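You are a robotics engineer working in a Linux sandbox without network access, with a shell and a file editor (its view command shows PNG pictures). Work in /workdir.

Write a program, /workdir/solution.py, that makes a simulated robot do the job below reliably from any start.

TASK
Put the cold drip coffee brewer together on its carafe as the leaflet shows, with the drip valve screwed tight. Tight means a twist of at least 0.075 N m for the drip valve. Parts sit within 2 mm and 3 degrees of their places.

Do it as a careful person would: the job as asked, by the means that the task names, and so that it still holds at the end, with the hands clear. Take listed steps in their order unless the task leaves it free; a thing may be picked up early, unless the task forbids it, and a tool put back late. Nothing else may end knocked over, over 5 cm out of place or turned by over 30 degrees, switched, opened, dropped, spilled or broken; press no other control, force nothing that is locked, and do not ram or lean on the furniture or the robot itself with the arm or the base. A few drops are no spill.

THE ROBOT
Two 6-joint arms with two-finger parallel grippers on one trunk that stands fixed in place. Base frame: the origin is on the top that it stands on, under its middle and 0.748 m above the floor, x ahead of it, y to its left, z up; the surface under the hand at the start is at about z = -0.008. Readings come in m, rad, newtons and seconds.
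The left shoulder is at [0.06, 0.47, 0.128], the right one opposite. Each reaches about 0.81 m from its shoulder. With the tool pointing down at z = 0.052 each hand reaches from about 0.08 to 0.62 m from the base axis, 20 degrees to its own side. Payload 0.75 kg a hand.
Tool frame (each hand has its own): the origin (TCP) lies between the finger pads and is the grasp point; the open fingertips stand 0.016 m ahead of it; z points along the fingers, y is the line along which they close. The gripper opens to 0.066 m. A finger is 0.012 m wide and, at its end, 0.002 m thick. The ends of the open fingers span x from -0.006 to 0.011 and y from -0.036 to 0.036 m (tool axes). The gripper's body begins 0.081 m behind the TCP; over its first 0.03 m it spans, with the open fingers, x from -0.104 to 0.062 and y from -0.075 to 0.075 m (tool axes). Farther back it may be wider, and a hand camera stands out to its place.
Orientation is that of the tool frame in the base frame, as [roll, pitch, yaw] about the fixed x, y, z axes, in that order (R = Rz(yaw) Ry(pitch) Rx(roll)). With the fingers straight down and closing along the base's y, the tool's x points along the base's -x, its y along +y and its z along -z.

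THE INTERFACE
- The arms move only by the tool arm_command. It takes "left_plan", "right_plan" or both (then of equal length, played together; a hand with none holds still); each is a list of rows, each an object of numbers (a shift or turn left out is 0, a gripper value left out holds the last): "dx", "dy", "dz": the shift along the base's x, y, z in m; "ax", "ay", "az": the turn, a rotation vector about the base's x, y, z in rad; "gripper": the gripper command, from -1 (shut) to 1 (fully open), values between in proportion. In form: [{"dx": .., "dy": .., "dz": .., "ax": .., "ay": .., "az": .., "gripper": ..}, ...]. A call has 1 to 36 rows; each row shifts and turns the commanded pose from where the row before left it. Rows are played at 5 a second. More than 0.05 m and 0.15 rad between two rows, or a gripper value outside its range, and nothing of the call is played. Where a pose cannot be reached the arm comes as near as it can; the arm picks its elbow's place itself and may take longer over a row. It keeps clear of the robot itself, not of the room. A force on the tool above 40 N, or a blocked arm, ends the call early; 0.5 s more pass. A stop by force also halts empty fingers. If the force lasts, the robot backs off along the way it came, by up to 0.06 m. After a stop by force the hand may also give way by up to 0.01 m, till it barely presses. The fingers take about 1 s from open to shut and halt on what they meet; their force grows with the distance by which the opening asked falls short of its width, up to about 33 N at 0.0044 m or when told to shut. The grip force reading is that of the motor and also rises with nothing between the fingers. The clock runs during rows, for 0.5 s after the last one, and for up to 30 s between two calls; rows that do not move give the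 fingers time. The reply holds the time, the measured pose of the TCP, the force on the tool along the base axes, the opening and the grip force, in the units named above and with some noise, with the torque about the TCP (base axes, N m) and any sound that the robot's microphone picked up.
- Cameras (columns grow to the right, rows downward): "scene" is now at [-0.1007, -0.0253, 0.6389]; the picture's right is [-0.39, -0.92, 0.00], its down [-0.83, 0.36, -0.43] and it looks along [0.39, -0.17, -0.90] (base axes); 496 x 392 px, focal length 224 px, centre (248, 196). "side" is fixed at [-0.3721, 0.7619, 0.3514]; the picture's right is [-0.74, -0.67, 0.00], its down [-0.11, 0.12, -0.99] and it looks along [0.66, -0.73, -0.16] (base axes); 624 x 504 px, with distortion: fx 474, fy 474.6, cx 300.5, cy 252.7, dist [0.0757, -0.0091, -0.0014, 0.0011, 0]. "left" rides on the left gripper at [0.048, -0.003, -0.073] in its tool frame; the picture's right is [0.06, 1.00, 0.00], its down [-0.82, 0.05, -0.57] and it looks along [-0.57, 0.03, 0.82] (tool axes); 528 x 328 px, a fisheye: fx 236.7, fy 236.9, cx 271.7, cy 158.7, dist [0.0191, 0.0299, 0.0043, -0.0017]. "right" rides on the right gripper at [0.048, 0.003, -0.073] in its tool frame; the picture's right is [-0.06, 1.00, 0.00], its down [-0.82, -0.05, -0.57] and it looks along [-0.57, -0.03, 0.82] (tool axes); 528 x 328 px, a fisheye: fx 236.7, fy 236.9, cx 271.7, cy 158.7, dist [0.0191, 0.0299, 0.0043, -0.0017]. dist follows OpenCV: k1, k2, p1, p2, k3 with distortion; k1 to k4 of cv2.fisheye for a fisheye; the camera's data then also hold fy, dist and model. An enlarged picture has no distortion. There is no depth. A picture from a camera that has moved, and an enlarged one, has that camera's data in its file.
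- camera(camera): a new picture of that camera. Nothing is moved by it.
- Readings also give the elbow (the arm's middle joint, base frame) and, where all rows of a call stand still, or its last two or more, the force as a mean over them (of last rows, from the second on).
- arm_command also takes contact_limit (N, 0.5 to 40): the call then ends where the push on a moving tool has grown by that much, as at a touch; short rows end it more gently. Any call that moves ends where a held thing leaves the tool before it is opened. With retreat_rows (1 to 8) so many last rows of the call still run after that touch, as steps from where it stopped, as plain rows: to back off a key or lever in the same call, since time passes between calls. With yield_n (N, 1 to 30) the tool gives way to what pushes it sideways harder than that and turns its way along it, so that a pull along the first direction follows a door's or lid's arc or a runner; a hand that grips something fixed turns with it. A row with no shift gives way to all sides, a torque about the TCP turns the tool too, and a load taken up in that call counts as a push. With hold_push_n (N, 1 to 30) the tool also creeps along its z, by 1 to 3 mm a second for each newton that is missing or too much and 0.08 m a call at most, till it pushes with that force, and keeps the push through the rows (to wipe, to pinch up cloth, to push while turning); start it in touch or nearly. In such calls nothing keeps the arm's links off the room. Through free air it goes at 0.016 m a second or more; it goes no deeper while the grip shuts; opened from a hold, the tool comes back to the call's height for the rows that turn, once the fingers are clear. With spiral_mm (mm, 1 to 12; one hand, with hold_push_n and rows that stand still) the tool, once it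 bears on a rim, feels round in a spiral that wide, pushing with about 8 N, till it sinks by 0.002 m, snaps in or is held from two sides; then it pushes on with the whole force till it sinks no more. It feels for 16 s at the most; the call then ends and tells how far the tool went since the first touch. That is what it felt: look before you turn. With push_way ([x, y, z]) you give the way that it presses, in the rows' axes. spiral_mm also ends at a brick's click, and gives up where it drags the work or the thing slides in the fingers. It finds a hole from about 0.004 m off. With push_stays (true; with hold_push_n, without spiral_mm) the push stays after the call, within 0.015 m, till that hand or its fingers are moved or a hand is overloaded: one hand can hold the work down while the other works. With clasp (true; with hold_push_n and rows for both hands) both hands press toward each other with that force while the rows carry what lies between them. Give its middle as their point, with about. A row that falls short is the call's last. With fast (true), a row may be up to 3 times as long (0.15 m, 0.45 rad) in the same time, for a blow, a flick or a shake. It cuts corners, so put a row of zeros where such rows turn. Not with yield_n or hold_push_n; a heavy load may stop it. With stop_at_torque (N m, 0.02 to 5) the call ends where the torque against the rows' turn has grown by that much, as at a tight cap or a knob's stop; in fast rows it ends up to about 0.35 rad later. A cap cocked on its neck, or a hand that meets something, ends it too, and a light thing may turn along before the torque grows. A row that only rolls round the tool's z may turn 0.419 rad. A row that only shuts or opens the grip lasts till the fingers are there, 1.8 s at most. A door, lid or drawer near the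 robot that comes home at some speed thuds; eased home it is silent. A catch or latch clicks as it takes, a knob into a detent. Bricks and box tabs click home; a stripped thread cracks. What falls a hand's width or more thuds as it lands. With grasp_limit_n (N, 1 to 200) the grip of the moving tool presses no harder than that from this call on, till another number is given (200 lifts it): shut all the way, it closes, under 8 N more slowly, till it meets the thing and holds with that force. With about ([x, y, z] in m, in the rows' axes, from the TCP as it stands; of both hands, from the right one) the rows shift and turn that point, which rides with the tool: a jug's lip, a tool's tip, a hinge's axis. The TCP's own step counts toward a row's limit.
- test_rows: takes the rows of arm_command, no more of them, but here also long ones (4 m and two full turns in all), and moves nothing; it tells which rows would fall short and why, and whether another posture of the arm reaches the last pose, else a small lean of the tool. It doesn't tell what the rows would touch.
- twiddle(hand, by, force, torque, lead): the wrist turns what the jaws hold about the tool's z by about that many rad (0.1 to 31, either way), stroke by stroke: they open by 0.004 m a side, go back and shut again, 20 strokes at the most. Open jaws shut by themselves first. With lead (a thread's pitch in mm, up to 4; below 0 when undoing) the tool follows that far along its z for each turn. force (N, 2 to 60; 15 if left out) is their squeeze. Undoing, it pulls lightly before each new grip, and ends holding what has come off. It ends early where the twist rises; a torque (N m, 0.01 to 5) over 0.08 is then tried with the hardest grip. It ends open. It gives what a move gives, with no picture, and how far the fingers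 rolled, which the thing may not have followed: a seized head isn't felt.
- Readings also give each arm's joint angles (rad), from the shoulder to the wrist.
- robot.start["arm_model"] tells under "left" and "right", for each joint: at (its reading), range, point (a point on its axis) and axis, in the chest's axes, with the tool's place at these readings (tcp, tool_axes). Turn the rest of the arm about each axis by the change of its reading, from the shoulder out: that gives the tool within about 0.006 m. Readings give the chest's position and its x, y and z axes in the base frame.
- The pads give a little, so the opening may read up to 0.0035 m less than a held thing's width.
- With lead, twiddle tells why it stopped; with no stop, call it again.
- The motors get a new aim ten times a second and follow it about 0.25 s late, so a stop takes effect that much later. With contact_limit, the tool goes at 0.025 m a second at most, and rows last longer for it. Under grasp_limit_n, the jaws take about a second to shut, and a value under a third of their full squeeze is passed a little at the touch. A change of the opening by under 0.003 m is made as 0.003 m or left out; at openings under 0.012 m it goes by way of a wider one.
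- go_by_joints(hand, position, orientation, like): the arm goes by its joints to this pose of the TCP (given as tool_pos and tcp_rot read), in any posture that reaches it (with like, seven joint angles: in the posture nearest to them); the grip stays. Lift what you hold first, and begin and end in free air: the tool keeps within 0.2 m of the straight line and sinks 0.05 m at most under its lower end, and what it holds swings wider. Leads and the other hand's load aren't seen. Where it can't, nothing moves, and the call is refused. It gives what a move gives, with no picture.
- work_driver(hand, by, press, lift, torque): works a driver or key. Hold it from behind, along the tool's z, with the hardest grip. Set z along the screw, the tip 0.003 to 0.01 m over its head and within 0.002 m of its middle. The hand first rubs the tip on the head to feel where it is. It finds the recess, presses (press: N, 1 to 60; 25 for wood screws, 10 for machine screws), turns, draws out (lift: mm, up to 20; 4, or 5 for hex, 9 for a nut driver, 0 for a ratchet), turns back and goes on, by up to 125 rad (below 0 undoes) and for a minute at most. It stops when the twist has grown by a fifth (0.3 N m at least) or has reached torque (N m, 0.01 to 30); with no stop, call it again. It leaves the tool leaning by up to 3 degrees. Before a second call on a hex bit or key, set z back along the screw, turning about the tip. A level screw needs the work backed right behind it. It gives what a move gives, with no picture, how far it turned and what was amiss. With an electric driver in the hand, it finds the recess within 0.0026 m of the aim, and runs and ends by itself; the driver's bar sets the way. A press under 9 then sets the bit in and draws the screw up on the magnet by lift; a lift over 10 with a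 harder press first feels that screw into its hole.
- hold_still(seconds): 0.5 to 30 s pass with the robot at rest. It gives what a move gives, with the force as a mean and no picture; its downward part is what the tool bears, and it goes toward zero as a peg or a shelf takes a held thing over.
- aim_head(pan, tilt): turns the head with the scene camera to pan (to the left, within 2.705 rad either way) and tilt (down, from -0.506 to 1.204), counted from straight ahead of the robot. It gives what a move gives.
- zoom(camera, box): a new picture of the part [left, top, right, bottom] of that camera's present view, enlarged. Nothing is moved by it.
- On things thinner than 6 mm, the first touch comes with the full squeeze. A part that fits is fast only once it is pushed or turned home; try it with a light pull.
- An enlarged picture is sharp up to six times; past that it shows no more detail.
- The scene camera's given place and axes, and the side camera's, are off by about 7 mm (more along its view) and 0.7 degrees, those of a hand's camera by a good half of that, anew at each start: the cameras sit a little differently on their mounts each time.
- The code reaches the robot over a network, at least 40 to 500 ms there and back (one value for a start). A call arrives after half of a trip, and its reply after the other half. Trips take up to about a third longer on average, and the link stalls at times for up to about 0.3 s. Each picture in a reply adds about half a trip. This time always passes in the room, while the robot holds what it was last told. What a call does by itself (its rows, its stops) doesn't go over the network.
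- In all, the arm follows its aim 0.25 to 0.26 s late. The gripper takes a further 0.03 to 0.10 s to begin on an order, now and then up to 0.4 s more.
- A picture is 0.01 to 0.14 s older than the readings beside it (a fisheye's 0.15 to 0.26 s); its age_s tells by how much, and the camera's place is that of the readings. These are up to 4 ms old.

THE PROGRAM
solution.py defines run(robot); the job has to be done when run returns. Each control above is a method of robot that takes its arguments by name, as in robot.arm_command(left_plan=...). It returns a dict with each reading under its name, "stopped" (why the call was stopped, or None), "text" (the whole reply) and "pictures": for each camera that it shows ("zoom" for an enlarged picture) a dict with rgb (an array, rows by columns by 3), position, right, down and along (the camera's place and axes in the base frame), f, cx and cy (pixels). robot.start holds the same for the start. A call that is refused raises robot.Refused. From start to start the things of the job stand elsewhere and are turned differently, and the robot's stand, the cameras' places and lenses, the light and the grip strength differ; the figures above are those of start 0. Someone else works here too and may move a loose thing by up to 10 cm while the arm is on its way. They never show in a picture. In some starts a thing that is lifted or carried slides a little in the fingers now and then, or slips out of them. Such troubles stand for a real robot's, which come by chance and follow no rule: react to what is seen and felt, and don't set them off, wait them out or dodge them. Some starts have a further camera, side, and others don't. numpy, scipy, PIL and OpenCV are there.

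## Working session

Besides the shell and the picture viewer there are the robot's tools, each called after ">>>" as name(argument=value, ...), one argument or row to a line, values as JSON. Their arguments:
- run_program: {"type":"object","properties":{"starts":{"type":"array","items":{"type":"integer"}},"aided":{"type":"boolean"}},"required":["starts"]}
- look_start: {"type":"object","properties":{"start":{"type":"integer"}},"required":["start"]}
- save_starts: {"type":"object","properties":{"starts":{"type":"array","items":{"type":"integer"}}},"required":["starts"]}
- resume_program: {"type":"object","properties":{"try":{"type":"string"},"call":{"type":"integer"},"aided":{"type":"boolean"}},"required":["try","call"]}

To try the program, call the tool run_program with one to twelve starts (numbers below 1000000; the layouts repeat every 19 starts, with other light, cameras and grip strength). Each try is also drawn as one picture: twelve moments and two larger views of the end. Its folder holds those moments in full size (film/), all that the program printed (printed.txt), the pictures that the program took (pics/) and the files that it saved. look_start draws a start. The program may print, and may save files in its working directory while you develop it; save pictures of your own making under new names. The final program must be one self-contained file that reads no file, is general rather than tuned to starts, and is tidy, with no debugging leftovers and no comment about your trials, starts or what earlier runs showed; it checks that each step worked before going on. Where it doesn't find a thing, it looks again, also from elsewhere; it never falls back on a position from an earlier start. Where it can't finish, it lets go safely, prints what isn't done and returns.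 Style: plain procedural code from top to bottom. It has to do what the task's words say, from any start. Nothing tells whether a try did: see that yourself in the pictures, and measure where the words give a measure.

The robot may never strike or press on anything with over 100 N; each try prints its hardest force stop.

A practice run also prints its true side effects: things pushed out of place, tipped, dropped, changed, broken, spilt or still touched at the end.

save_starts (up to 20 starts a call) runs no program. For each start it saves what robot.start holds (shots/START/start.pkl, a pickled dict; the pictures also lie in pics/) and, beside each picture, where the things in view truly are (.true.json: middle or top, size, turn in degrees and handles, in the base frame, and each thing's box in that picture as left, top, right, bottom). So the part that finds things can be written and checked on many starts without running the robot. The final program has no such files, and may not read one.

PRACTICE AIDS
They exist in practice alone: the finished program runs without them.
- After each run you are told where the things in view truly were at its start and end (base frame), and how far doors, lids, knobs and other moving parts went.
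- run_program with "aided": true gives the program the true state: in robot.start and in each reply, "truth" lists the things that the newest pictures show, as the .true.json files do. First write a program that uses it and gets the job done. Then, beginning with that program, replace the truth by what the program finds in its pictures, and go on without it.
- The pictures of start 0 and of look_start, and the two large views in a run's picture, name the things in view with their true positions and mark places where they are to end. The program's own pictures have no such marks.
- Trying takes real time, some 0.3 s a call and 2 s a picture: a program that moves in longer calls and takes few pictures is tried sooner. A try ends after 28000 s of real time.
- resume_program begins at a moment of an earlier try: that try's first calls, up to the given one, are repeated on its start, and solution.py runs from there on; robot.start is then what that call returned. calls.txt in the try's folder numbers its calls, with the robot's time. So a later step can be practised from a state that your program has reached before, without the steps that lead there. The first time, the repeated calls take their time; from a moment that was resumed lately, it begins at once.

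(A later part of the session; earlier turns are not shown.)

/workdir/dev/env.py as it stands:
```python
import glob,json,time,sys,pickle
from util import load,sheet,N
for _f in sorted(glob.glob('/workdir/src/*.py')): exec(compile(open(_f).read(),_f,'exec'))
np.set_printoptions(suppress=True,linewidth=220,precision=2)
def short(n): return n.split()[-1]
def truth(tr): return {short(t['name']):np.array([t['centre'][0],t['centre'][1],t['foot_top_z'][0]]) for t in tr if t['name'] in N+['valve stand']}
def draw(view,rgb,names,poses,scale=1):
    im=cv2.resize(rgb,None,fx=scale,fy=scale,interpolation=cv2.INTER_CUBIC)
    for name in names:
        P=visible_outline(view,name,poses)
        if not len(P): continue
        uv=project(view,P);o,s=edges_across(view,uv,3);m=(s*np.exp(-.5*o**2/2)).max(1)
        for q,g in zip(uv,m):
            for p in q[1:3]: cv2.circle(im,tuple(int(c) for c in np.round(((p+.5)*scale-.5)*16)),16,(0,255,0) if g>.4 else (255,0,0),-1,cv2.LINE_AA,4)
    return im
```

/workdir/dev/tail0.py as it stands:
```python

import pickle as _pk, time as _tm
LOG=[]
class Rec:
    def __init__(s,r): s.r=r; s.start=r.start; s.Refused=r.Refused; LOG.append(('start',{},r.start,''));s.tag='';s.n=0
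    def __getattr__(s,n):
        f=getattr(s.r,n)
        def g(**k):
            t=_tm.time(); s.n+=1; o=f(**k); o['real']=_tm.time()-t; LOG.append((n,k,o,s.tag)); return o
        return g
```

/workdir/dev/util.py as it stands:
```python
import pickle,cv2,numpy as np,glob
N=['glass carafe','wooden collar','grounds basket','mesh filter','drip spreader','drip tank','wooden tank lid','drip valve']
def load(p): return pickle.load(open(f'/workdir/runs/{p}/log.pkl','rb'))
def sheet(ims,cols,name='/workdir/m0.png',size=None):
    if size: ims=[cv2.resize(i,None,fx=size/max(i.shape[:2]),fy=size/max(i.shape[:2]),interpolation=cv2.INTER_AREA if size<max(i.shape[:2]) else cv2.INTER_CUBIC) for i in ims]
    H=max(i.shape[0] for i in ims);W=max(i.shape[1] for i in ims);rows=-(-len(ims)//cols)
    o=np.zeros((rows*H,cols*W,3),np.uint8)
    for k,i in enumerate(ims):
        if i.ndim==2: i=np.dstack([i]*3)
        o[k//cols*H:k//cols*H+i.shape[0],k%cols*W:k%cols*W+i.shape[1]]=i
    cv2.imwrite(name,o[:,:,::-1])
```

```bash
cd /workdir && cat src/d_survey.py
```

```text
# ---------------------------------------------------------------- looking from the head

def take_overview(w, pan):
    """One sharp picture of the table, put together from enlarged tiles."""
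    w.robot.aim_head(pan=pan, tilt=1.04)
    height, width = w.robot.start["pictures"]["scene"]["rgb"].shape[:2]
    wide, high = width // 4, height // 4
    tiles = [[w.robot.zoom(camera="scene", box=[left, top, left + wide, top + high])["pictures"]["zoom"]
              for left in range(0, width, wide)] for top in range(high // 2, height - high, high)]
    rgb = np.vstack([np.hstack([tile["rgb"] for tile in row]) for row in tiles])
    return make_view("scene", {**tiles[0][0], "rgb": rgb})


def tilted_poses(name, tilts):
    """The poses of a part that touches the table with these tilts, all round the compass."""
    poses, step, middle = [], 0.01 / max(HEIGHT[name], RADIUS[name]), HEIGHT[name] / 2
    for tilt in tilts:
        height = max((np.vstack(SECTIONS[name]) - [0, middle]) @ [np.sin(tilt), -np.cos(tilt)])
        tilted = frame(UP * height, [0, tilt, 0]) @ frame(-UP * middle)
        poses += [frame(turn=UP * heading) @ tilted for heading in np.arange(0, 2 * np.pi, step / np.sin(tilt))]
    return poses


def best_place(w, view, name, attitudes, taken, earlier=None, near=None):
    """Searches the table, or only near a pose, for the part with what rests on it. Gives the best score and pose.

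    Places on the picture's border are left out, since any round thing there would match the arc that shows.
    If there is an earlier view from the same place, only what is new since then counts.
    """
    names = pile(w, name)
    group = {n: inv(pose_of(w, name)) @ pose_of(w, n) for n in names}
    table = inv(camera_of(w, view)) @ pose_of(w, "table")
    patches = np.mgrid[0:0.57:0.08, -0.6:0.61:0.08, 0:1].reshape(3, -1).T
    if near is not None:
        patches = patches[norm((patches - apply(near, UP * HEIGHT[name] / 2))[:, :2], axis=1) < 0.09]
    shifts = np.mgrid[-0.04:0.04:0.002, -0.04:0.04:0.002, 0:1].reshape(3, -1).T
    occupied = OWN_BODY + [(*pose_of(w, other)[:2, 3], 0.8 * (RADIUS[other] + RADIUS[name])) for other in taken]
    moves, rough = (shifts @ table[:3, :3].T)[:, None], []
    for patch in patches[overhang(w, patches) < 0.2] if w.places else patches:
        free = np.all([norm((patch + shifts)[:, :2] - disc[:2], axis=1) > disc[2] for disc in occupied], axis=0)
        footprint = apply(table, patch + around(RADIUS[name], YAWS[::3], HEIGHT[name] / 2))
        free &= in_picture(view, project(view, footprint + moves)).all(1)
        for place in frame(patch) @ attitudes if free.any() else []:
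            pieces, _ = outline_and_motion(view, names, {n: table @ place @ group[n] for n in names})
            if len(pieces) >= 25:
                old = np.maximum(rough_scores(earlier, pieces, moves), 0) if earlier else 0
                scores = free * (rough_scores(view, pieces, moves) - old)
                rough.append((scores.max(), frame(shifts[scores.argmax()]) @ place))
    own_doubt = doubt(1, 1, 0.015, 0.04 * tilt_of(attitudes[0])) if near is None else doubt(1, 3, 0.05, 0.05)
    prior = np.kron(np.ones((len(names),) * 2), np.diag(np.square(doubt(8, 8, 0))))
    prior += np.diag(np.square(own_doubt * len(names)))
    fits = [(0.0, None)]
    for _, place in sorted(rough, key=lambda r: -r[0])[:100 if earlier else 6]:
        start = names, {n: table @ place @ group[n] for n in names}, prior, np.zeros(len(prior))
        score = refine(view, *start)[0]
        if not earlier or refine(earlier, *start)[0] < score - 0.1:
            fits.append((score, place))
    return max(fits, key=lambda fit: fit[0])


def find(w, view, name, taken):
    """Searches a view for a part on the table, and tells whether it was found.

    One that got lost may also lie on its side or be propped up by something.
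    """
    score, guess = best_place(w, view, name, [np.eye(4)], taken)
    found = (guess, doubt(30, 0.3, 0.003)) if score >= sure(w, name) else None
    if w.places and view is w.overview and name in lost(w) and name in GRIPS and pile(w, name) == [name]:
        if name in LYING and score < sure(w, name) + 0.08:
            other, guess = best_place(w, view, name, tilted_poses(name, [LYING[name]]), taken, w.first_overview)
            if other > (score if found else 0.6):
                score, found = other, (guess, doubt(30, 0.3, 0.003, 0.1))
        if score < sure(w, name) + 0.08 and guess is not None:
            attitudes = tilted_poses(name, np.arange(0.2, LYING.get(name, 0.8) - 0.15, 0.1))
            other, guess = best_place(w, view, name, attitudes, taken, w.first_overview, guess)
            if other > max(score if found else 0, sure(w, name)) + 0.05:
                found = guess, doubt(30, 4, 0.05, 0.05)
    if found:
        rest_on(w, name, "table", *found)
        observe(w, view, pile(w, name))
    return bool(found)


def views_of_table(w):
    """The table as the head sees it, then with the head turned, then from above through the right hand."""
    yield w.overview
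    for pan in (-0.5, 0.4):
        yield take_overview(w, pan)
    for x, y in ((0.36, -0.4), (0.36, -0.2), (0.25, -0.08), (0.2, -0.3)):
        travel(w, "right", frame([x, y, 0.3], [0, np.pi - 0.2, 0]))
        yield hand_view(w, "right")


def survey(w):
    """Moves the arms out of the picture, checks where the parts are, and searches for those not there."""
    for hand in w.arms:
        park(w, hand)
    w.overview = take_overview(w, 0.0)
    w.first_overview = w.first_overview or w.overview
    seen = [n for n in on_table(w) if (observe(w, w.overview, pile(w, n), sure(w, n)) or 0) >= sure(w, n)]
    for view in views_of_table(w):
        for name in on_table(w) if view is w.overview else lost(w):
            if name not in seen and find(w, view, name, seen):
                seen.append(name)
        if not lost(w):
            w.places += [pose_of(w, name)[:2, 3] for name in seen]
            w.surveyed = True
            return
    trouble = Again if w.failures < 4 else GiveUp
    raise trouble(f"I cannot find the {lost(w)[0]}")


# ---------------------------------------------------------------- looking from a hand

def hand_view(w, hand):
    arm = w.arms[hand]
    view = make_view(hand, w.robot.zoom(camera=hand, box=HAND_VIEW)["pictures"]["zoom"], arm.gap)
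    keep = np.exp(-0.02 - norm((arm.q - arm.last_look) * [1, 1, 1, 1, 1, 0.3]) / 0.6)
    loosen(w, (hand, "wander"), np.multiply(w.spread[hand, "wander"], np.sqrt(1 - keep ** 2)), keep)
    arm.last_look = arm.q
    if arm.held is None:
        observe(w, view, [hand], 0.7)
    return view


def get_to_know(w, hand):
    """Looks at several parts at once, from several sides, to learn the errors of an arm and its camera."""
    if w.arms[hand].known:
        return
    places = sorted((pose_of(w, name)[:3, 3] - SHOULDER[hand] * [1, 1, 0] for name in on_table(w)), key=norm)
    middle, matches = np.mean(places[:5], axis=0), 0
    bearing = np.arctan2(middle[1], middle[0])
    for turn, height in ((0, 0.24), (0.8, 0.2), (-0.8, 0.17)):
        over = SHOULDER[hand] * [1, 1, 0] + around(np.clip(norm(middle), 0.3, 0.5), bearing, height)
        travel(w, hand, frame(over, UP * (bearing + turn)) @ frame([-0.05, 0, 0], [0, np.pi, 0]))
        matches += (observe(w, hand_view(w, hand), on_table(w), 0.52) or 0) >= 0.52
    if matches < 2:
        w.surveyed = False
        raise Again(f"the {hand} hand does not see the parts where the head saw them")
    w.arms[hand].known = True


def look(w, hand, wanted=None, must_hold=True):
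    """Looks at the held part and at the things on the table. The wanted one has to be about where it was."""
    view = hand_view(w, hand)
    held = w.arms[hand].held
    if held:
        loosen(w, held, doubt(0.2, 0.2, 0.003))
        score = track(w, view, held, sure(w, held) - 0.15, play_in_hand(held, 3.3))
        if must_hold and score is not None and score < sure(w, held) - 0.15:
            raise Again(f"the {held} is not in the hand as it should be")
    if wanted:
        loosen(w, wanted, doubt(0.5, 0, 0))
        enough = 0.5 if is_toppled(w, wanted) else sure(w, wanted) - 0.1
        if (track(w, view, wanted, enough, doubt(6, 0, 0)) or 0) < enough:
            lose_sight_of(w, wanted)
            raise Again(f"the {wanted} is not where it was")
    for name in on_table(w):
        if name != wanted:
            observe(w, view, pile(w, name), sure(w, name))
```

```bash
cd /workdir && cat src/e_skills.py
```

```text
# ---------------------------------------------------------------- taking and placing

YAWS = np.linspace(0, 2 * np.pi, 36, endpoint=False)
# Leans of the tool: to move a standing part, to move a lying one, to turn that upright, and to keep off a prop.
MOVING = {"left": (0.25, 0.35, 0.5, 0.62), "right": (0, 0.15, 0.3, 0.45, 0.6)}
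STEEP, ASLANT, AWAY = (0, 0.12, -0.35), (0.76, 0.68), (-0.25, -0.35)


def foot_of(w, name):
    parent = w.rests[name][0]
    return name if parent == "table" else foot_of(w, parent)


def grip_frame(name, lean):
    """The tool's pose in the frame of a part that it holds."""
    aside, height = np.array(GRIPS[name][:2]) * MM
    return frame([0, aside, height], [0, np.pi - lean, 0]) @ frame(-TIPS)


def approach_gap(w, name):
    aside, _, width, play = GRIPS[name]
    cramped = aside or w.rests[name][0] == "basket"
    return min(FULL_GAP, (width + (play if cramped else 18)) * MM)


def is_gripped(arm, name):
    """Whether the fingers rest on the part. The collar still holds if it has slid to its thinner upper wall."""
    width = GRIPS[name][2] * MM
    return max(1.5 * MM, width - (0.011 if name == "collar" else 0.0045)) < arm.gap < width + 0.0045


def grips_for(w, name, leans):
    """Tool poses in the part's frame that lean so far from the vertical.

    A toppled part is gripped a little below its axis, with the hand leaning over its top. Turned upright,
    the long valve is seen only if the hand's camera comes above it, and the low filter needs the camera below.
    """
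    if not is_toppled(w, name):
        return [frame(turn=UP * yaw) @ grip_frame(name, lean) for lean in leans for yaw in YAWS]
    fallen = tilt_of(pose_of(w, name)) if is_propped(w, name) else LYING[name]
    above, below = (np.pi, -1), (0, 1)
    sides = [above, below] if leans == STEEP else {"valve": [above], "filter": [below]}.get(name, [above, below])
    return [frame([3 * MM, 0, 3 * MM], UP * (yaw + aside)) @ grip_frame(name, sign * (fallen - lean))
            for lean in leans for yaw, sign in sides for aside in (0, -0.28, 0.28)]


def grip_pose(w, name, grip):
    """Where the tool has to be for this grip. The small lean of a standing part is left out."""
    pose, level = pose_of(w, name), UP * GRIPS[name][1] * MM
    return (pose if is_toppled(w, name) else frame(apply(pose, level) - level)) @ grip


def choose_grip(w, hand, name, leans):
    grips = grips_for(w, name, leans)
    choices = [[pose, raised(pose, 0.04)] for pose in grip_pose(w, name, grips)]
    index = best_choice(w, hand, choices, hand_points(w, hand, approach_gap(w, name)), pile(w, foot_of(w, name)))
    return None if index is None else grips[index]


def pick(w, hand, name, leans):
    """Takes a part up, unless the hand has it already."""
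    arm = w.arms[hand]
    if arm.held == name:
        return
    foot = foot_of(w, name)
    park(w, "right" if hand == "left" else "left")
    set_gap(w, hand, FULL_GAP)
    get_to_know(w, hand)
    grip = choose_grip(w, hand, name, leans)
    if grip is None:
        w.surveyed = False
        raise Again(f"I cannot get at the {name}")
    depth = RADIUS[name] + 0.006 if is_toppled(w, name) else HEIGHT[name] - GRIPS[name][1] * MM

    def target(above=0.0):
        return raised(grip_pose(w, name, grip), above)

    travel(w, hand, target(depth + 0.04))
    look(w, hand, foot)
    settle(w, hand, target(depth + 0.012), 2 * MM)
    look(w, hand, foot)
    set_gap(w, hand, approach_gap(w, name))
    settle(w, hand, target(depth + 0.005))
    short = lower(w, hand, target())
    if short > 3 * MM:
        raise Again(f"the fingers met something over the {name}")
    if short < -1.3 * MM:
        settle(w, hand, target(), 0.5 * MM)
    set_gap(w, hand, 0)
    if not is_gripped(arm, name) or arm.gap > (GRIPS[name][2] + 1.5) * MM:
        raise Again(f"the fingers did not close on the {name} where they should")
    rest_on(w, name, hand, inv(pose_of(w, hand)) @ pose_of(w, name), play_in_hand(name, 1.2))
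    arm.held = name
    look(w, hand)
    lift(w, hand, 0.06 if name == "valve" else 0.035)
    look(w, hand)


def present_grip(w, hand):
    return inv(pose_of(w, w.arms[hand].held)) @ pose_of(w, hand)


def holding_at(w, hand, seat, yaw, above=0.0, back=0.0):
    """The tool's pose, turned by yaw, that holds its part upright with the foot so far above and behind a seat."""
    grip = present_grip(w, hand)
    return frame(seat + around(back, yaw, above), UP * (yaw - np.arctan2(-grip[0, 1], grip[1, 1]))) @ grip


def choose_yaw(w, hand, seat, but, *approach):
    points = hand_points(w, hand, w.arms[hand].gap + 0.012)
    choices = [[holding_at(w, hand, seat, yaw, *offset) for offset in ((0, 0), *approach)] for yaw in YAWS]
    index = best_choice(w, hand, choices, points, but)
    return None if index is None else YAWS[index]


def let_go(w, hand):
    arm = w.arms[hand]
    set_gap(w, hand, arm.gap + GRIPS[arm.held][3] * MM if arm.held else min(arm.gap + 0.012, arm.open_gap))
    arm.held = None
    lift(w, hand, 0.045)
    set_gap(w, hand, FULL_GAP)


def seat_of(w, parent, rise):
    return apply(pose_of(w, parent), UP * rise * MM)


def put_on(w, parent, rise):
    """Sets what the right hand holds into another part, with its foot so many mm above that part's foot."""
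    hand, name, foot = "right", w.arms["right"].held, foot_of(w, parent)
    sink = max(pose_of(w, n)[2, 3] + HEIGHT[n] for n in pile(w, foot)) - seat_of(w, parent, rise)[2]
    step_back = 0.09 if is_toppled(w, name) else 0.045
    yaw = choose_yaw(w, hand, seat_of(w, parent, rise), pile(w, foot), (sink + 0.014, 0), (sink + 0.014, step_back))
    if yaw is None:
        raise Again(f"the {name}'s place is out of reach")

    def target(above, back=0.0):
        return holding_at(w, hand, seat_of(w, parent, rise), yaw, above, back)

    travel(w, hand, target(sink + 0.035, step_back))
    look(w, hand, foot)
    settle(w, hand, target(sink + 0.014), 2 * MM)
    look(w, hand)
    settle(w, hand, target(sink + 0.006))
    lower(w, hand, target(0), press=0.002)
    look(w, hand, must_hold=False)
    if pose_of(w, name)[2, 3] - seat_of(w, parent, rise)[2] > 0.004:
        lift(w, hand, sink)
        raise Again(f"the {name} does not go into its place")
    rest_on(w, name, parent, frame(UP * rise * MM), doubt(0.7, 1, 0.01))
    let_go(w, hand)


def sits_right(w, name):
    """Whether a part sits in its place, as the right hand sees it from above."""
    view = hand_view(w, "right")
    track(w, view, "carafe", 0.45, doubt(6, 0, 0))
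    if (track(w, view, name, sure(w, name) - 0.15, doubt(4, 5, 0.12)) or 0) < sure(w, name) - 0.15:
        lose_sight_of(w, name)
        raise Again(f"the {name} is not on the brewer")
    off = w.mean[w.slot[name]]
    return norm(off[:2]) < 0.002 and abs(off[2]) < 0.003 and norm(off[3:]) < 0.05
```

```bash
cd /workdir && cat src/f_job.py
```

```text
# ---------------------------------------------------------------- moving parts about the table

def look_bare(w, spots, radius):
    """Around which of these places the head's last picture shows nothing but the table."""
    disc = around(np.linspace(0, radius, 24)[:, None], YAWS, 0).reshape(-1, 3)
    pixels = project(w.overview, apply(inv(camera_of(w, w.overview)), spots[:, None] + disc))
    edges = cv2.remap(norm(edge_map(w.overview, 1), axis=2), pixels.astype(np.float32), None, cv2.INTER_LINEAR)
    return edges.max(1) < 0.48


def free_spots(w, name, farthest, room):
    """Bare places on the table, at most so far from the right shoulder, the handiest first."""
    spots = np.mgrid[0.12:0.42:0.015, -0.45:0.13:0.015, 0:1].reshape(3, -1).T + pose_of(w, "table")[:3, 3]
    reach = norm((spots - SHOULDER["right"])[:, :2], axis=1)
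    cylinders = obstacles(w, [name])
    gaps = (norm(spots[:, None, :2] - cylinders[:, :2], axis=2) - cylinders[:, 2]).min(1) - RADIUS[name]
    outside, bare = overhang(w, spots), look_bare(w, spots, RADIUS[name] + 0.012)
    usable = (reach > 0.21) & (reach < farthest) & (gaps > 0.015) & (outside < 0.03) & bare
    cost = norm(spots - pose_of(w, name)[:3, 3], axis=1) - 10 * np.minimum(gaps, room)
    cost += 3 * np.maximum(outside, -0.03) + 3 * np.maximum(reach, farthest - 0.05)
    return [spots[i] for i in np.argsort(cost) if usable[i]]


def set_down(w, hand, groups, next_grips=()):
    """Puts the held part on the table, in the best pose of the first group that has a fit one.

    A pose is fit if the hand gets there, with its present grip and with the next ones.
    """
    name = w.arms[hand].held
    points = hand_points(w, hand, w.arms[hand].gap + 0.012)
    grips = [present_grip(w, hand), *next_grips]
    for places in groups:
        choices = [[raised(place @ grip, above) for grip in grips[::-1] for above in (0, 0.03)] for place in places]
        index = best_choice(w, hand, choices, points, [])
        if index is not None:
            break
    else:
        w.surveyed = False
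        raise Again(f"there is no free place for the {name}")
    place = places[index]
    travel(w, hand, raised(place @ present_grip(w, hand), 0.035))
    look(w, hand)
    settle(w, hand, raised(place @ present_grip(w, hand), 0.01), 2 * MM)
    lower(w, hand, place @ present_grip(w, hand), press=MM)
    rest_on(w, name, "table", inv(pose_of(w, "table")) @ place, doubt(3, 0.3, 0.003, 0.03 * tilt_of(place)))
    let_go(w, hand)
    look(w, hand, name)
    if hand == "left":
        park(w, hand)


def feel_down(w, hand):
    """Lowers whatever the hand holds until it rests on something, at a free place if there is one, and lets go."""
    name, turn = w.arms[hand].held, pose_of(w, hand)[:3, :3]
    for spot in free_spots(w, name, 0.55 if hand == "right" else 0.7, 0.06):
        if all(reachable(hand, joints_for(w, hand, frame(spot + UP * height, turn))) for height in (0.02, 0.15)):
            travel(w, hand, frame(spot + UP * 0.15, turn))
            break
    pose = pose_of(w, hand)
    lower(w, hand, raised(pose, pose_of(w, "table")[2, 3] + 0.02 - pose[2, 3]))
    lose_sight_of(w, name)
    let_go(w, hand)


def shift(w, hand, name, farthest, room):
    """Stands a part on a free place of the table, at most so far from the right shoulder."""
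    pick(w, hand, name, MOVING[hand])
    set_down(w, hand, ([frame(spot, UP * yaw) for yaw in YAWS] for spot in free_spots(w, name, farthest, room)))


def distance_from(w, hand, name):
    return norm((pose_of(w, name)[:3, 3] - SHOULDER[hand])[:2])


def bring_near(w, name, farthest):
    """Has the left hand pass a part over if it lies too far away for the right one."""
    far = distance_from(w, "right", name) > max(farthest, distance_from(w, "left", name))
    if w.arms["left"].held == name or (far and name in on_table(w) and free_spots(w, name, farthest - 0.015, 0)):
        shift(w, "left", name, farthest - 0.015, 0.04)


def stand_carafe(w):
    """Makes sure that the bare carafe stands where the right hand can work from straight above."""
    if "carafe" in on_table(w) and not is_toppled(w, "carafe") and 0.2 < distance_from(w, "right", "carafe") < 0.405:
        return
    if w.arms["right"].held not in (None, "carafe"):
        shift(w, "right", w.arms["right"].held, 0.52, 0.04)
    bring_near(w, "carafe", 0.64)
    shift(w, "right", "carafe", 0.39, 0.06)


def lay_ready(w, hand, name):
    """Lays a toppled part where there is room, turned so that the hand can take it aslant."""
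    pick(w, hand, name, STEEP)
    groups = (frame(spot) @ tilted_poses(name, [LYING[name]]) for spot in free_spots(w, name, 0.5, 0.1)[::3])
    set_down(w, hand, groups, grips_for(w, name, ASLANT)[:1] if hand == "right" else [])


def pick_toppled(w, name):
    """Gets a tall part that has toppled into the right hand, in a grip that can turn it upright."""
    if is_propped(w, name):
        pick(w, "right", name, AWAY)
    holder, pose = w.rests[name]
    if holder == "left" or (holder == "table" and choose_grip(w, "right", name, STEEP + ASLANT) is None):
        lay_ready(w, "left", name)
    if holder == "right":
        awkward = np.pi - tilt_of(pose) > LYING[name] - 0.55
    else:
        awkward = choose_grip(w, "right", name, ASLANT) is None
    if awkward:
        lay_ready(w, "right", name)
    pick(w, "right", name, ASLANT)


# ---------------------------------------------------------------- screwing

def over_valve(w):
    """The tool's pose around the valve's knob, with the wrist rolled back."""
    pose = frame(apply(pose_of(w, "valve"), UP * (0.089 + TIPS[2])), [0, np.pi, 0])
    return pose @ frame(turn=-UP * (STROKE + joints_for(w, "right", pose)[5]))


def roll(w, angle, pace, **limits):
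    """Rolls the right wrist and no other joint. Tells whether it was stopped."""
    arm = w.arms["right"]
    count = int(abs(angle) / pace) + 1
    turn = forward("right", arm.order)[:3, 2] * angle / count
    rows = [dict(zip(("ax", "ay", "az"), turn.tolist()))] * count + [{"dx": 0.0}]
    arm.order = arm.order + [0, 0, 0, 0, 0, angle]
    stopped = command(w, "right", rows, **limits)
    if stopped and "torque" not in stopped:
        raise Again(stopped)
    return stopped


def screw_stroke(w, push, enough):
    """Grips the knob, turns it as far as the wrist or the thread goes, and lets go. Gives the angle and the twist.

    Pushing down meanwhile keeps the tank from turning along. A little push stays to the end, so as not to lift it.
    """
    arm = w.arms["right"]
    settle(w, "right", over_valve(w))
    set_gap(w, "right", 0)
    if not is_gripped(arm, "valve"):
        raise Again("the fingers did not close on the valve")
    at_ease = np.where(levers(arm.q), arm.q + lag_of(arm, arm.q).mean(0), arm.order)

    def push_with(newtons):
        order = at_ease + levers(arm.q) * newtons / STIFFNESS
        send(w, "right", [np.r_[order[:5], arm.q[5]]], 0.006)

    push_with(push)
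    twists = [0, 0]
    if roll(w, 2 * STROKE - 0.2, 0.16, stop_at_torque=TIGHT):
        push_with(push)
        while len(twists) < 10 and np.mean(twists[-2:]) < enough:
            roll(w, 0.04, 0.015)
            twists.append(arm.twist)
    angle = arm.q[5] + STROKE
    push_with(2.5)
    set_gap(w, "right", 0.042)
    roll(w, -STROKE - arm.order[5], 0.4)
    return angle, np.mean(twists[-2:])


def screw_in(w):
    """Turns the valve down its thread until it withstands more than the twist asked for.

    If it does so before the end of its three turns, a new grip has to confirm that.
    The wrist's own friction, read after rolling back with open fingers, does not count as twist.
    """
    travel(w, "right", raised(over_valve(w), 0.03))
    turned, friction, was_tight = 0, 0.04, False
    for _ in range(12):
        look(w, "right", "carafe")
        angle, twist = screw_stroke(w, 12 if turned < 19 else 15, friction + 2 * TIGHT)
        turned, friction = turned + angle, max(abs(w.arms["right"].twist), 0.04)
        tight = twist > friction + 1.3 * TIGHT
        if tight and (turned > 17 or (was_tight and angle < 1)):
            return let_go(w, "right")
        was_tight = tight
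    raise GiveUp("the valve does not get tight")


# ---------------------------------------------------------------- the job

def fit_part(w, name):
    """Does one step of the leaflet, going on from wherever an earlier attempt has left the part."""
    if w.rests[name][0] == STEPS[name][0]:
        travel(w, "right", frame(apply(pose_of(w, name), UP * HEIGHT[name]) + UP * 0.06, [0, np.pi, 0]))
        if sits_right(w, name):
            return
    if pile(w, "carafe") == ["carafe"]:
        stand_carafe(w)
    if is_toppled(w, name):
        if name in LYING:
            pick_toppled(w, name)
        if name != "valve":
            shift(w, "right", name, 0.55, 0.04)
    bring_near(w, name, 0.565 if name == "filter" else 0.6)
    pick(w, "right", name, (0, 0.1) if name == "filter" else (0, 0.1, 0.2, 0.3, 0.4))
    put_on(w, *STEPS[name])
    if not sits_right(w, name):
        raise Again(f"the {name} does not sit in its place")


def note_loss(w, arm):
    """A part has left the fingers: into the place that it was over, or to somewhere on the table."""
    name, arm.held = arm.held, None
    for part, (parent, rise) in [*STEPS.items(), ("valve", ("stand", VALVE_IN_STAND))]:
        if part == name and norm((pose_of(w, name)[:3, 3] - seat_of(w, parent, rise))[:2]) < 0.012:
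            return rest_on(w, name, parent, frame(UP * rise * MM), doubt(1.5, 1, 0.015))
    lose_sight_of(w, name)


def back_off(w):
    """Brings the hands into free air after a step has failed."""
    for hand, arm in w.arms.items():
        take_readings(w, w.robot.hold_still(seconds=0.5))
        if arm.held and not is_gripped(arm, arm.held):
            note_loss(w, arm)
        if arm.held:
            loosen(w, arm.held, doubt(2, 3, 0.05))
            lift(w, hand, 0.02)
        elif arm.gap < FULL_GAP - MM:
            let_go(w, hand)
            w.surveyed = False
        take_command(w, hand)


def clear_hands(w):
    """Puts down what the hands still hold, and takes them away from the work."""
    for hand, arm in w.arms.items():
        if arm.held == "valve" and w.failures < 4:
            put_on(w, "stand", VALVE_IN_STAND)
        elif arm.held:
            feel_down(w, hand)
        elif arm.gap < FULL_GAP - MM:
            let_go(w, hand)
        park(w, hand)


def keep_trying(w, step, *arguments):
    w.failures = 0
    while True:
        try:
            if w.failures:
                back_off(w)
            if w.failures in (3, 6) and step != clear_hands:
                clear_hands(w)
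                start_afresh(w)
            if not w.surveyed and step != clear_hands:
                survey(w)
            return step(w, *arguments)
        except (Again, w.robot.Refused) as trouble:
            w.failures += 1
            if w.failures == 8:
                raise GiveUp(trouble) from None


def run(robot):
    w = new_world(robot)
    to_do = [(f"fit the {name}", fit_part, name) for name in STEPS] + [("screw the valve tight", screw_in)]
    try:
        for hand in w.arms:
            take_command(w, hand)
        while to_do:
            keep_trying(w, *to_do[0][1:])
            to_do.pop(0)
        print("The brewer is put together and its valve is tight.")
    except (GiveUp, robot.Refused) as trouble:
        print(f"Not done: {', '.join(step[0] for step in to_do)} ({trouble}).")
    try:
        keep_trying(w, clear_hands)
    except GiveUp as trouble:
        print(f"Not done: clear the hands ({trouble}).")
```

```bash
cd /workdir && cat src/b_vision.py
```

```text
# ---------------------------------------------------------------- outlines

WHITE = 353   # the level in a view from which on the camera is blinded


def make_view(camera, picture, gap=None):
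    image = cv2.GaussianBlur(np.sqrt(picture["rgb"].astype(np.float32) + 10) * 22, (0, 0), 0.8)
    grey = image.mean(2, keepdims=True)
    return SimpleNamespace(camera=camera, given=given_camera(picture), image=grey + (image - grey) * 2.5, gap=gap,
                           f=picture["f"], centre=np.array([picture["cx"], picture["cy"]]) - 0.5, maps={})


def project(view, points):
    return view.centre + view.f * points[..., :2] / np.maximum(points[..., 2:], 0.005)


def in_picture(view, pixels):
    return ((pixels > 3) & (pixels < np.array(view.image.shape[1::-1]) - 4)).all(-1)


def shares(count):
    """Evenly spaced numbers between 0 and 1, four for each of so many pieces."""
    return (np.arange(count * 4) + 0.5).reshape(count, 4) / (count * 4)


def around(radius, angle, height):
    return np.stack(np.broadcast_arrays(radius * np.cos(angle), radius * np.sin(angle), height), -1)


def part_outline(name, eye):
    """Short pieces of the part's rims and silhouette as seen from eye, and a point just outside each."""
    pieces, probes = [], []
    distance, bearing = norm(eye[:2]) + 1e-9, np.arctan2(eye[1], eye[0])
    fine = np.clip(0.2 / norm(eye - UP * HEIGHT[name]), 1, 2)
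    for k, section in enumerate(SECTIONS[name]):
        sides = np.diff(section, axis=0)
        lengths = norm(sides, axis=1)
        outward = np.c_[sides[:, 1], -sides[:, 0]] / lengths[:, None]
        closed = len(section) > 2 and np.array_equal(section[0], section[-1])
        for i, (r, z) in enumerate(section[:len(section) - closed]):
            if r == 0 or (i and lengths[i - 1] < 0.3 * MM):
                continue
            angles = bearing + 2 * np.pi * shares(int(min(fine * max(800 * r, 10 * fine), 28)))
            if (k, i) in GENTLE.get(name, []):
                sight = np.broadcast_arrays(distance * np.cos(angles.mean(1) - bearing) - r, eye[2] - z)
                angles = angles[((outward[[i - 1, i]] @ sight).prod(0) < 0) & (i > 0)]
            near = [outward[j] for j in (i - 1, i) if (j >= 0 or closed) and j < len(sides)]
            probe = section[i] + 0.05 * MM * sum(near)
            pieces.append(around(r, angles, z))
            probes.append(around(probe[0], angles.mean(1), probe[1]))
        for (r, z), side, length, (out, up) in zip(section, sides, lengths, outward):
            grazing = out * r + up * (z - eye[2])
            if abs(out) < 0.3 or length < 2.5 * MM or abs(grazing) > 0.98 * abs(out) * distance:
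                continue
            along = shares(int(np.ceil(fine * length / 0.0053)))
            for angle in bearing + np.arccos(grazing / (out * distance)) * np.array([1, -1]):
                pieces.append(around(r + along * side[0], angle, z + along * side[1]))
                probes.append(pieces[-1].mean(1) + 0.1 * MM * around(out, angle, up))
    return np.concatenate(pieces), np.concatenate(probes)


def both_fingers(points, gap):
    """Points given in mm from a finger's pad, in the tool frame for either finger."""
    points = np.array(points) * MM + [0, gap / 2, 0]
    return [points, points * [1, -1, 1]]


def finger_outline(gap):
    edges = [((15.2, 15.5, -14), (9.1, 3, 16), 8), ((9.1, 0, 16), (-0.35, 0, 16), 4),
             ((-0.35, 0, 16), (-11.3, 3, -14), 8)]
    pieces = [a + np.subtract(b, a) * (0.08 + 0.84 * shares(count))[..., None] for a, b, count in edges]
    return np.concatenate(both_fingers(np.concatenate(pieces), gap))


def behind_fingers(gap, eye, points):
    """Which of the points a finger hides from the eye, all in the tool frame."""
    wedge = [(x, y, 16) for x in (-0.4, 9.1) for y in (0, 3)] + [(x, y, -52) for x in (-25.5, 23) for y in (6.9, 31)]
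    knuckle = [(x, y, z) for x, z in ((20, -36), (28.5, -42), (31, -50), (-25, -55)) for y in (6, 30)]
    hidden = np.zeros(len(points), bool)
    for corners in both_fingers(wedge, gap) + both_fingers(knuckle, gap):
        faces = ConvexHull(corners).equations
        near, far = (p @ faces[:, :3].T + faces[:, 3] - 0.8 * MM for p in (eye, points))
        crossing = near / (near - far + 1e-12)
        hidden |= np.where(far < near, crossing, 0).max(1) < np.where(far > near, crossing, 1).min(1)
    return hidden


def hidden_by(name, eye, points):
    """Which of the points the part hides from the eye, all in the part's frame."""
    hidden, sight = np.zeros(len(points), bool), eye - points
    flat, level = points[:, :2], sight[:, :2]
    with np.errstate(all="ignore"):
        for section in SECTIONS[name][:len(SOLID[name])]:
            for (r0, z0), (r1, z1) in zip(section[:-1], section[1:]):
                if z0 == z1:
                    t = (z0 - points[:, 2]) / sight[:, 2]
                    r = norm(flat + t[:, None] * level, axis=1)
                    hidden |= (t > 0) & (t < 1) & ((r - r0) * (r - r1) < 0)
                    continue
                slope = (r1 - r0) / (z1 - z0)
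                r, dr = r0 + slope * (points[:, 2] - z0), slope * sight[:, 2]
                a, b, c = (level ** 2).sum(1) - dr ** 2, (flat * level).sum(1) - r * dr, (flat ** 2).sum(1) - r ** 2
                t = (-b + np.sqrt(b * b - a * c) * [[1], [-1]]) / a
                z = points[:, 2] + t * sight[:, 2]
                hidden |= ((t > 0) & (t < 1) & ((z - z0) * (z - z1) < 0)).any(0)
    return hidden


def visible_outline(view, name, poses):
    """The pieces of a thing's outline that the view shows, given all poses in the camera's frame."""
    if name in SHOULDER:
        return apply(poses[name], finger_outline(view.gap))
    pieces, probes = (apply(poses[name], points) for points in part_outline(name, inv(poses[name])[:3, 3]))
    pixels = project(view, pieces)
    shown = in_picture(view, pixels).all(1) & (norm(pixels[:, 0] - pixels[:, -1], axis=1) > 0.7)
    if view.camera in poses:
        back = inv(poses[view.camera])
        ends = apply(back, pieces[shown][:, [0, 3]].reshape(-1, 3))
        shown[shown] = ~behind_fingers(view.gap, back[:3, 3], ends).reshape(-1, 2).any(1)
    for other, pose in poses.items():
        if other in SOLID and shown.any():
            middle = apply(pose, UP * HEIGHT[other] / 2)
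            passing = norm(np.cross(probes[shown], middle), axis=1) / norm(probes[shown], axis=1)
            if passing.min() < np.hypot(RADIUS[other], HEIGHT[other] / 2):
                back = inv(pose)
                shown[shown] = ~hidden_by(other, back[:3, 3], apply(back, probes[shown]))
    return pieces[shown]


# ---------------------------------------------------------------- fitting outlines to edges

def normals_of(pixels):
    tangent = np.gradient(pixels, axis=1)
    tangent /= norm(tangent, axis=2, keepdims=True) + 1e-9
    return tangent[..., ::-1] * [1, -1]


def edge_map(view, shrink):
    """Strength and direction of the edges in the shrunken view, as vectors at twice their angle."""
    if shrink not in view.maps:
        xx = yy = xy = 0
        for colour in np.moveaxis(view.image, 2, 0):
            small = cv2.resize(colour, None, fx=1 / shrink, fy=1 / shrink, interpolation=cv2.INTER_AREA)
            small = cv2.GaussianBlur(small, (0, 0), 0.6)
            dx, dy = cv2.Sobel(small, -1, 1, 0) / 8, cv2.Sobel(small, -1, 0, 1) / 8
            xx, yy, xy = xx + dx * dx, yy + dy * dy, xy + dx * dy
        strongest = cv2.dilate(xx + yy, np.ones((3, 3))) + 25
        view.maps[shrink] = cv2.GaussianBlur(np.dstack([xx - yy, 2 * xy]) / strongest[..., None], (0, 0), 1)
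    return view.maps[shrink]


def rough_scores(view, pieces, moves):
    """How well the pieces lie along edges of their own direction, after each of the moves."""
    shrink = max(1, round(view.f * MM / pieces[..., 2].mean()))
    nx, ny = normals_of(project(view, pieces[:, [0, 3]]))[:, 0].T
    at = (project(view, pieces.mean(1) + moves) + 0.5) / shrink - 0.5
    found = cv2.remap(edge_map(view, shrink), at.astype(np.float32), None, cv2.INTER_LINEAR)
    return (found[..., 0] @ (nx * nx - ny * ny) + found[..., 1] @ (2 * nx * ny)) / len(pieces)


def edges_across(view, pixels, reach):
    """Offset and strength (0 to 1) of the edges that run beside each piece."""
    steps = np.arange(-reach - 1, reach + 1.01, 0.5)
    at = (pixels[:, :, None] + normals_of(pixels)[:, :, None] * steps[:, None]).reshape(-1, len(steps), 2)
    colours = cv2.remap(view.image, at.astype(np.float32), None, cv2.INTER_CUBIC, borderMode=cv2.BORDER_REPLICATE)
    colours = colours.reshape(len(pixels), 4, len(steps), 3).mean(1)
    slope = norm(colours[:, 2:] - colours[:, :-2], axis=2)
    before, here, after = slope[:, :-2], slope[:, 1:-1], slope[:, 2:]
    offset = steps[2:-2] + 0.25 * np.clip((before - after) / np.minimum(before + after - 2 * here, -1e-6), -1, 1)
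    return offset, ((here > before) & (here >= after)) * here ** 2 / (here ** 2 + 16)


def outline_and_motion(view, names, poses):
    """The visible pieces of these things, and how their middles move with the things' six numbers each."""
    pieces, motion = [], []
    for i, name in enumerate(names):
        pieces.append(visible_outline(view, name, poses))
        lever = pieces[-1].mean(1) - poses[name][:3, 3]
        motion.append(np.zeros((len(lever), 3, 6 * len(names))))
        motion[-1][:, :, 6 * i:6 * i + 3] = np.eye(3)
        motion[-1][:, :, 6 * i + 3:6 * i + 6] = np.cross(lever[:, None], np.eye(3))
    return np.concatenate(pieces), np.concatenate(motion)


def search(w, view, names, poses, prior):
    """A few different corrections, likely under the prior, that bring the outlines near to edges."""
    pieces, motion = outline_and_motion(view, names, poses)
    some = w.random.permutation(len(pieces))[:140]
    pieces, motion = pieces[some], motion[some].reshape(-1, len(prior))
    root = np.linalg.cholesky(prior)
    modes = np.linalg.svd(motion @ root, full_matrices=False)[2][:6] @ root.T

    def moves(trials):
        return (trials @ (modes @ motion.T)).reshape(-1, len(pieces), 3)

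    def rated(trials):
        return rough_scores(view, pieces, moves(trials)).reshape(trials.shape[:-1]) - 0.002 * (trials ** 2).sum(-1)

    trials = 1.3 * w.random.standard_normal((6000, 6))
    best = trials[np.argsort(-np.concatenate([rated(batch) for batch in np.split(trials, 12)]))[:40]]
    for scale in (0.5, 0.3, 0.15):
        trials = best[:, None] + np.linspace(0, scale, 40)[:, None] * w.random.standard_normal((40, 40, 6))
        best = trials[np.arange(40), rated(trials).argmax(1)]
    chosen = []
    for trial in best[np.argsort(-rated(best))]:
        if all(norm(moves(trial - other), axis=2).mean() > 0.004 for other in chosen):
            chosen.append(trial)
    return chosen[:4] @ modes


def refine(view, names, poses, prior, change):
    """Draws the outlines onto the nearest edges. Gives the score, the correction and the edges' information.

    A piece in white glare, where no edge can show, scores as much as it would by chance.
    A correction gains nothing by hiding pieces that ought to be seen.
    """
    expected = len(outline_and_motion(view, names, poses)[0])
    widest = max(1.5, 1.5 * MM * view.f / max(poses[names[0]][2, 3], 0.1))
    for width in [*np.geomspace(widest, 1, 5), 1, 1]:
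        now = {**poses, **{name: nudged(poses[name], step) for name, step in zip(names, change.reshape(-1, 6))}}
        pieces, motion = outline_and_motion(view, names, now)
        if len(pieces) < 12:
            return 0.0, change, None
        pixels, middle = project(view, pieces), pieces.mean(1)
        across = normals_of(pixels).mean(1) * view.f / middle[:, 2:]
        flow = np.einsum("pi,pij->pj", np.c_[across, -(across * middle[:, :2]).sum(1) / middle[:, 2]], motion)
        offset, strength = edges_across(view, pixels, np.ceil(3 * width + 1))
        step = np.zeros(len(change))
        for _ in range(12):
            weight = strength * np.exp(-0.5 * ((offset - (flow @ step)[:, None]) / width) ** 2)
            trust = 1 / (weight.sum(1) + 0.3) / width ** 2
            information = flow.T @ (flow * (trust * weight.sum(1))[:, None])
            pull = flow.T @ (trust * (weight * offset).sum(1))
            step = solve(prior @ information + np.eye(len(step)), prior @ pull - change)
        change = change + step
    glare = cv2.remap(view.image, pixels.astype(np.float32), None, cv2.INTER_LINEAR).min((1, 2)) > WHITE
    return np.maximum(weight.max(1), 0.3 * glare).sum() / max(len(pieces), 0.9 * expected), change, information


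def poses_in(w, view, names, state=None):
    eye = inv(camera_of(w, view, state))
    return {name: eye @ pose_of(w, name, state) for name in names}


def expectation(w, view, names, state):
    """The things' poses in the camera's frame, their derivative by the state, and their covariance."""
    poses = np.array(list(poses_in(w, view, names, state).values()))
    slope = np.zeros((6 * len(names), len(state)))
    for i in np.flatnonzero(np.diag(w.cov)):
        other = state.copy()
        other[i] += 1e-6
        moved = np.array(list(poses_in(w, view, names, other).values()))
        turn = moved[:, :3, :3] @ poses[:, :3, :3].transpose(0, 2, 1)
        slope[:, i] = np.c_[(moved - poses)[:, :3, 3], turn[:, [2, 0, 1], [1, 2, 0]]].ravel() * 1e6
    prior = slope @ w.cov @ slope.T
    for i, place in enumerate(poses[:, :3, 3]):
        prior[6 * i:6 * i + 3, 6 * i:6 * i + 3] += np.outer(place, place) * 0.003 ** 2 + np.eye(3) * 0.0001 ** 2
        prior[6 * i + 3:6 * i + 6, 6 * i + 3:6 * i + 6] += np.eye(3) * 0.004 ** 2
    return poses, slope, prior


def observe(w, view, names, enough=0.5):
    """Fits these things in the view and learns from it if they match.

    Gives the share of their outline that lies on edges, or None if too little of it can be seen.
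    """
    poses = poses_in(w, view, [*w.rests, *w.arms])
    if sum(len(visible_outline(view, name, poses)) for name in names) < 25:
        return None
    prior = expectation(w, view, names, w.mean)[2]
    starts = [np.zeros(len(prior)), *search(w, view, names, poses, prior)]
    score, change, information = max((refine(view, names, poses, prior, s) for s in starts), key=lambda fit: fit[0])
    if score >= enough:
        fitted = [nudged(poses[name], step) for name, step in zip(names, change.reshape(-1, 6))]
        pull, state = solve(prior, change), w.mean
        for _ in range(3):
            expected, slope, prior = expectation(w, view, names, state)
            miss = np.concatenate([step_between(a, b) for a, b in zip(expected, fitted)]) + slope @ (state - w.mean)
            gain = w.cov @ slope.T @ inv(np.eye(len(prior)) + information @ prior)
            state = w.mean + gain @ (information @ miss + pull)
        cov = w.cov - gain @ information @ slope @ w.cov
        w.mean, w.cov = state, (cov + cov.T) / 2
    return score


def track(w, view, name, enough, spread):
    """Observes a part with all on it. It is taken to have moved, by about that spread, if that fits clearly better."""
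    before = w.mean.copy(), w.cov.copy()
    stayed = observe(w, view, pile(w, name), enough)
    if stayed is None:
        return None
    after, better = (w.mean, w.cov), max(enough, stayed + 0.04)
    w.mean, w.cov = before
    loosen(w, name, spread)
    moved = observe(w, view, pile(w, name), better)
    if moved < better:
        w.mean, w.cov = after
        return stayed
    return moved
```

```bash
cd /workdir && cat dev/off.py dev/b74.py dev/t.sh dev/ed.py dev/drop.py; ls runs | tail -12
```

```text
from env import *
import os
from PIL import Image
def zooms(run):
    d=glob.glob('/workdir/runs/%s'%run)[0]
    z=[int(l.split()[0]) for l in open(d+'/calls.txt') if l.split()[3]=='zoom']
    pics=sorted(glob.glob(d+'/pics/*_zoom.png'),key=lambda f:int(os.path.basename(f).split('_')[0]))
    return dict(zip(z,pics))
def pic(f): return {**json.load(open(f[:-4]+'.json')),'rgb':np.array(Image.open(f).convert('RGB'))}
def overview(run,call):
    Z=zooms(run);T=[pic(Z[c]) for c in range(call+1,call+13)]
    rgb=np.vstack([np.hstack([t['rgb'] for t in T[i:i+4]]) for i in (0,4,8)])
    return make_view('scene',{**T[0],'rgb':rgb}),rgb
def blank():
    return new_world(SimpleNamespace(start=pickle.load(open('/workdir/shots/0/start.pkl','rb'))))
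if __name__=='__main__':
    w=blank();w.overview,rgb=overview(sys.argv[1],int(sys.argv[2]));w.first_overview=w.overview;seen=[]
    for n in on_table(w):
        s,p=best_place(w,w.overview,n,[np.eye(4)],seen)
        ok=find(w,w.overview,n,seen)
        if ok: seen.append(n)
        print(n,'%.2f'%s,SURE[n],pose_of(w,n)[:3,3]*1000,ok)
    im=draw(w.overview,rgb,list(SOLID),poses_in(w,w.overview,list(SOLID)))
    Image.fromarray(im).resize((1400,830)).save('/tmp/o.png')
from off import *
run='048_start74'
w=blank();w.overview,rgb0=overview(run,5);w.first_overview=w.overview;seen=[]
for n in on_table(w): find(w,w.overview,n,seen);seen.append(n)
w.places+=[pose_of(w,n)[:2,3] for n in seen]
w.overview,rgb=overview(run,312);lose_sight_of(w,'basket');v=w.overview
w.robot=None;pickle.dump((w,rgb),open('/tmp/w74.pkl','wb'))
x,y=map(int,project(v,apply(inv(camera_of(w,v)),np.array([.339,-.05,.02]))))
Image.fromarray(rgb[y-110:y+110,x-160:x+160]).resize((960,660),Image.BICUBIC).save('/tmp/o.png')
# t.sh RUN [from [to]] : trace without side observations
awk -v a=${2:-0} -v b=${3:-99999} '$1>=a&&$1<=b' /workdir/runs/$1*/trace.txt | grep -v 'obs [a-z+]* [01]\.[0-9]* d\|set_gap [1-9]' | sed 's/  */ /g; s/-0\.0\b/0/g; s/ 0\.0\b/ 0/g' | cut -c1-140
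import glob
def sub(old,new,count=1):
    hits=[f for f in glob.glob('/workdir/src/*.py') if old in open(f).read()]
    assert len(hits)==1,(hits,old)
    s=open(hits[0]).read();assert s.count(old)==count,(s.count(old),old)
    open(hits[0],'w').write(s.replace(old,new))
def func(name,new):
    import re
    for f in glob.glob('/workdir/src/*.py'):
        s=open(f).read();m=re.search(r'^def %s\(.*?(?=^def |^# ---|^[A-Z_]+ =|\Z)'%name,s,re.S|re.M)
        if m: open(f,'w').write(s[:m.start()]+(new.strip('\n')+'\n\n\n' if new else '')+s[m.end():]);return
    raise KeyError(name)

def _drop(w):
    n=w.arms['right'].held
    if n in DROP:
        DROP.remove(n);rg=np.random.default_rng(SEED+len(DROP)+w.robot.n);g=present_grip(w,'right');pts=hand_points(w,'right',.066)
        for _ in range(3000):
            P=frame([rg.uniform(.15,.4),rg.uniform(-.3,.05),0],UP*rg.uniform(0,7))@frame(turn=[0,rg.choice([-1,1])*(1.2 if n in ('filter','basket','carafe') else .85),0])@frame(turn=-UP*np.arctan2(-g[0,1],g[1,1]))
            P=raised(P,pose_of(w,'table')[2,3]+RADIUS[n]+.02)
            c=apply(P,UP*HEIGHT[n]/2)
            if overhang(w,[c])[0]<-.02 and clearance(c[None]-UP,obstacles(w))>.075 and best_choice(w,'right',[[P@g]],pts,[]) is not None: break
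        else: return
        travel(w,'right',P@g);lift(w,'right',-.012);set_gap(w,'right',.03 if n=='carafe' else .066);note_loss(w,w.arms['right'])
        if n=='carafe':
            s=pose_of(w,'right');drive(w,'right',line(w,'right',s,s@frame(-UP*.04)),.01)
        lift(w,'right',.05);raise Again('test drop')
_put=put_on;_sd=set_down
def put_on(w,*a): _drop(w);return _put(w,*a)
def set_down(w,*a): _drop(w);return _sd(w,*a)
_kt2=keep_trying
def keep_trying(w,step,*a):
    if (a[:1] or ('screw',))[0]==STOP and not RESUME: raise GiveUp('test over')
    return _kt2(w,step,*a)
046_start79
047_start79
048_start74
048_start78
049_start58
049_start65
049_start68
049_start72
049_start73
049_start75
049_start76
049_start77
```

```bash
cd /workdir && cat dev/env.py dev/b.sh; grep -n aim_head runs/049_start72/calls.txt; cat runs/049_start72/printed.txt | tail -40; ls runs/049_start72 runs/049_start72/pics | head -30
```

```text
import glob,json,time,sys,pickle
from util import load,sheet,N
for _f in sorted(glob.glob('/workdir/src/*.py')): exec(compile(open(_f).read(),_f,'exec'))
np.set_printoptions(suppress=True,linewidth=220,precision=2)
def short(n): return n.split()[-1]
def truth(tr): return {short(t['name']):np.array([t['centre'][0],t['centre'][1],t['foot_top_z'][0]]) for t in tr if t['name'] in N+['valve stand']}
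def draw(view,rgb,names,poses,scale=1):
    im=cv2.resize(rgb,None,fx=scale,fy=scale,interpolation=cv2.INTER_CUBIC)
    for name in names:
        P=visible_outline(view,name,poses)
        if not len(P): continue
        uv=project(view,P);o,s=edges_across(view,uv,3);m=(s*np.exp(-.5*o**2/2)).max(1)
        for q,g in zip(uv,m):
            for p in q[1:3]: cv2.circle(im,tuple(int(c) for c in np.round(((p+.5)*scale-.5)*16)),16,(0,255,0) if g>.4 else (255,0,0),-1,cv2.LINE_AA,4)
    return im
cd /workdir && cat src/*.py dev/tail0.py dev/tail.py > solution.py && python -m py_compile solution.py
5:5 12.6 s aim_head
66:66 122.9 s aim_head
102:102 181.1 s aim_head
163:163 309.6 s aim_head
278:278 524.0 s aim_head
313:313 592.5 s aim_head
347:347 640.0 s aim_head
388:388 731.4 s aim_head
558:558 1034.0 s aim_head
707:707 1335.8 s aim_head
727:727 1389.8 s aim_head
747:747 1444.4 s aim_head
773:773 1511.7 s aim_head
793:793 1566.6 s aim_head
810:810 1607.8 s aim_head
836:836 1675.8 s aim_head
Not done: fit the valve, screw the valve tight (the valve is not where it was).
Not done: clear the hands (test over).
real 2306 s, calls 1044 s
runs/049_start72:
calls.txt
film
film.png
log.pkl
pics
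printed.txt
snap.pkl
solution.py
trace.txt
world.pkl

runs/049_start72/pics:
000_left.json
000_left.png
000_right.json
000_right.png
000_scene.json
000_scene.png
000_side.json
000_side.png
008_zoom.json
008_zoom.png
009_zoom.json
009_zoom.png
010_zoom.json
010_zoom.png
011_zoom.json
011_zoom.png
012_zoom.json
```

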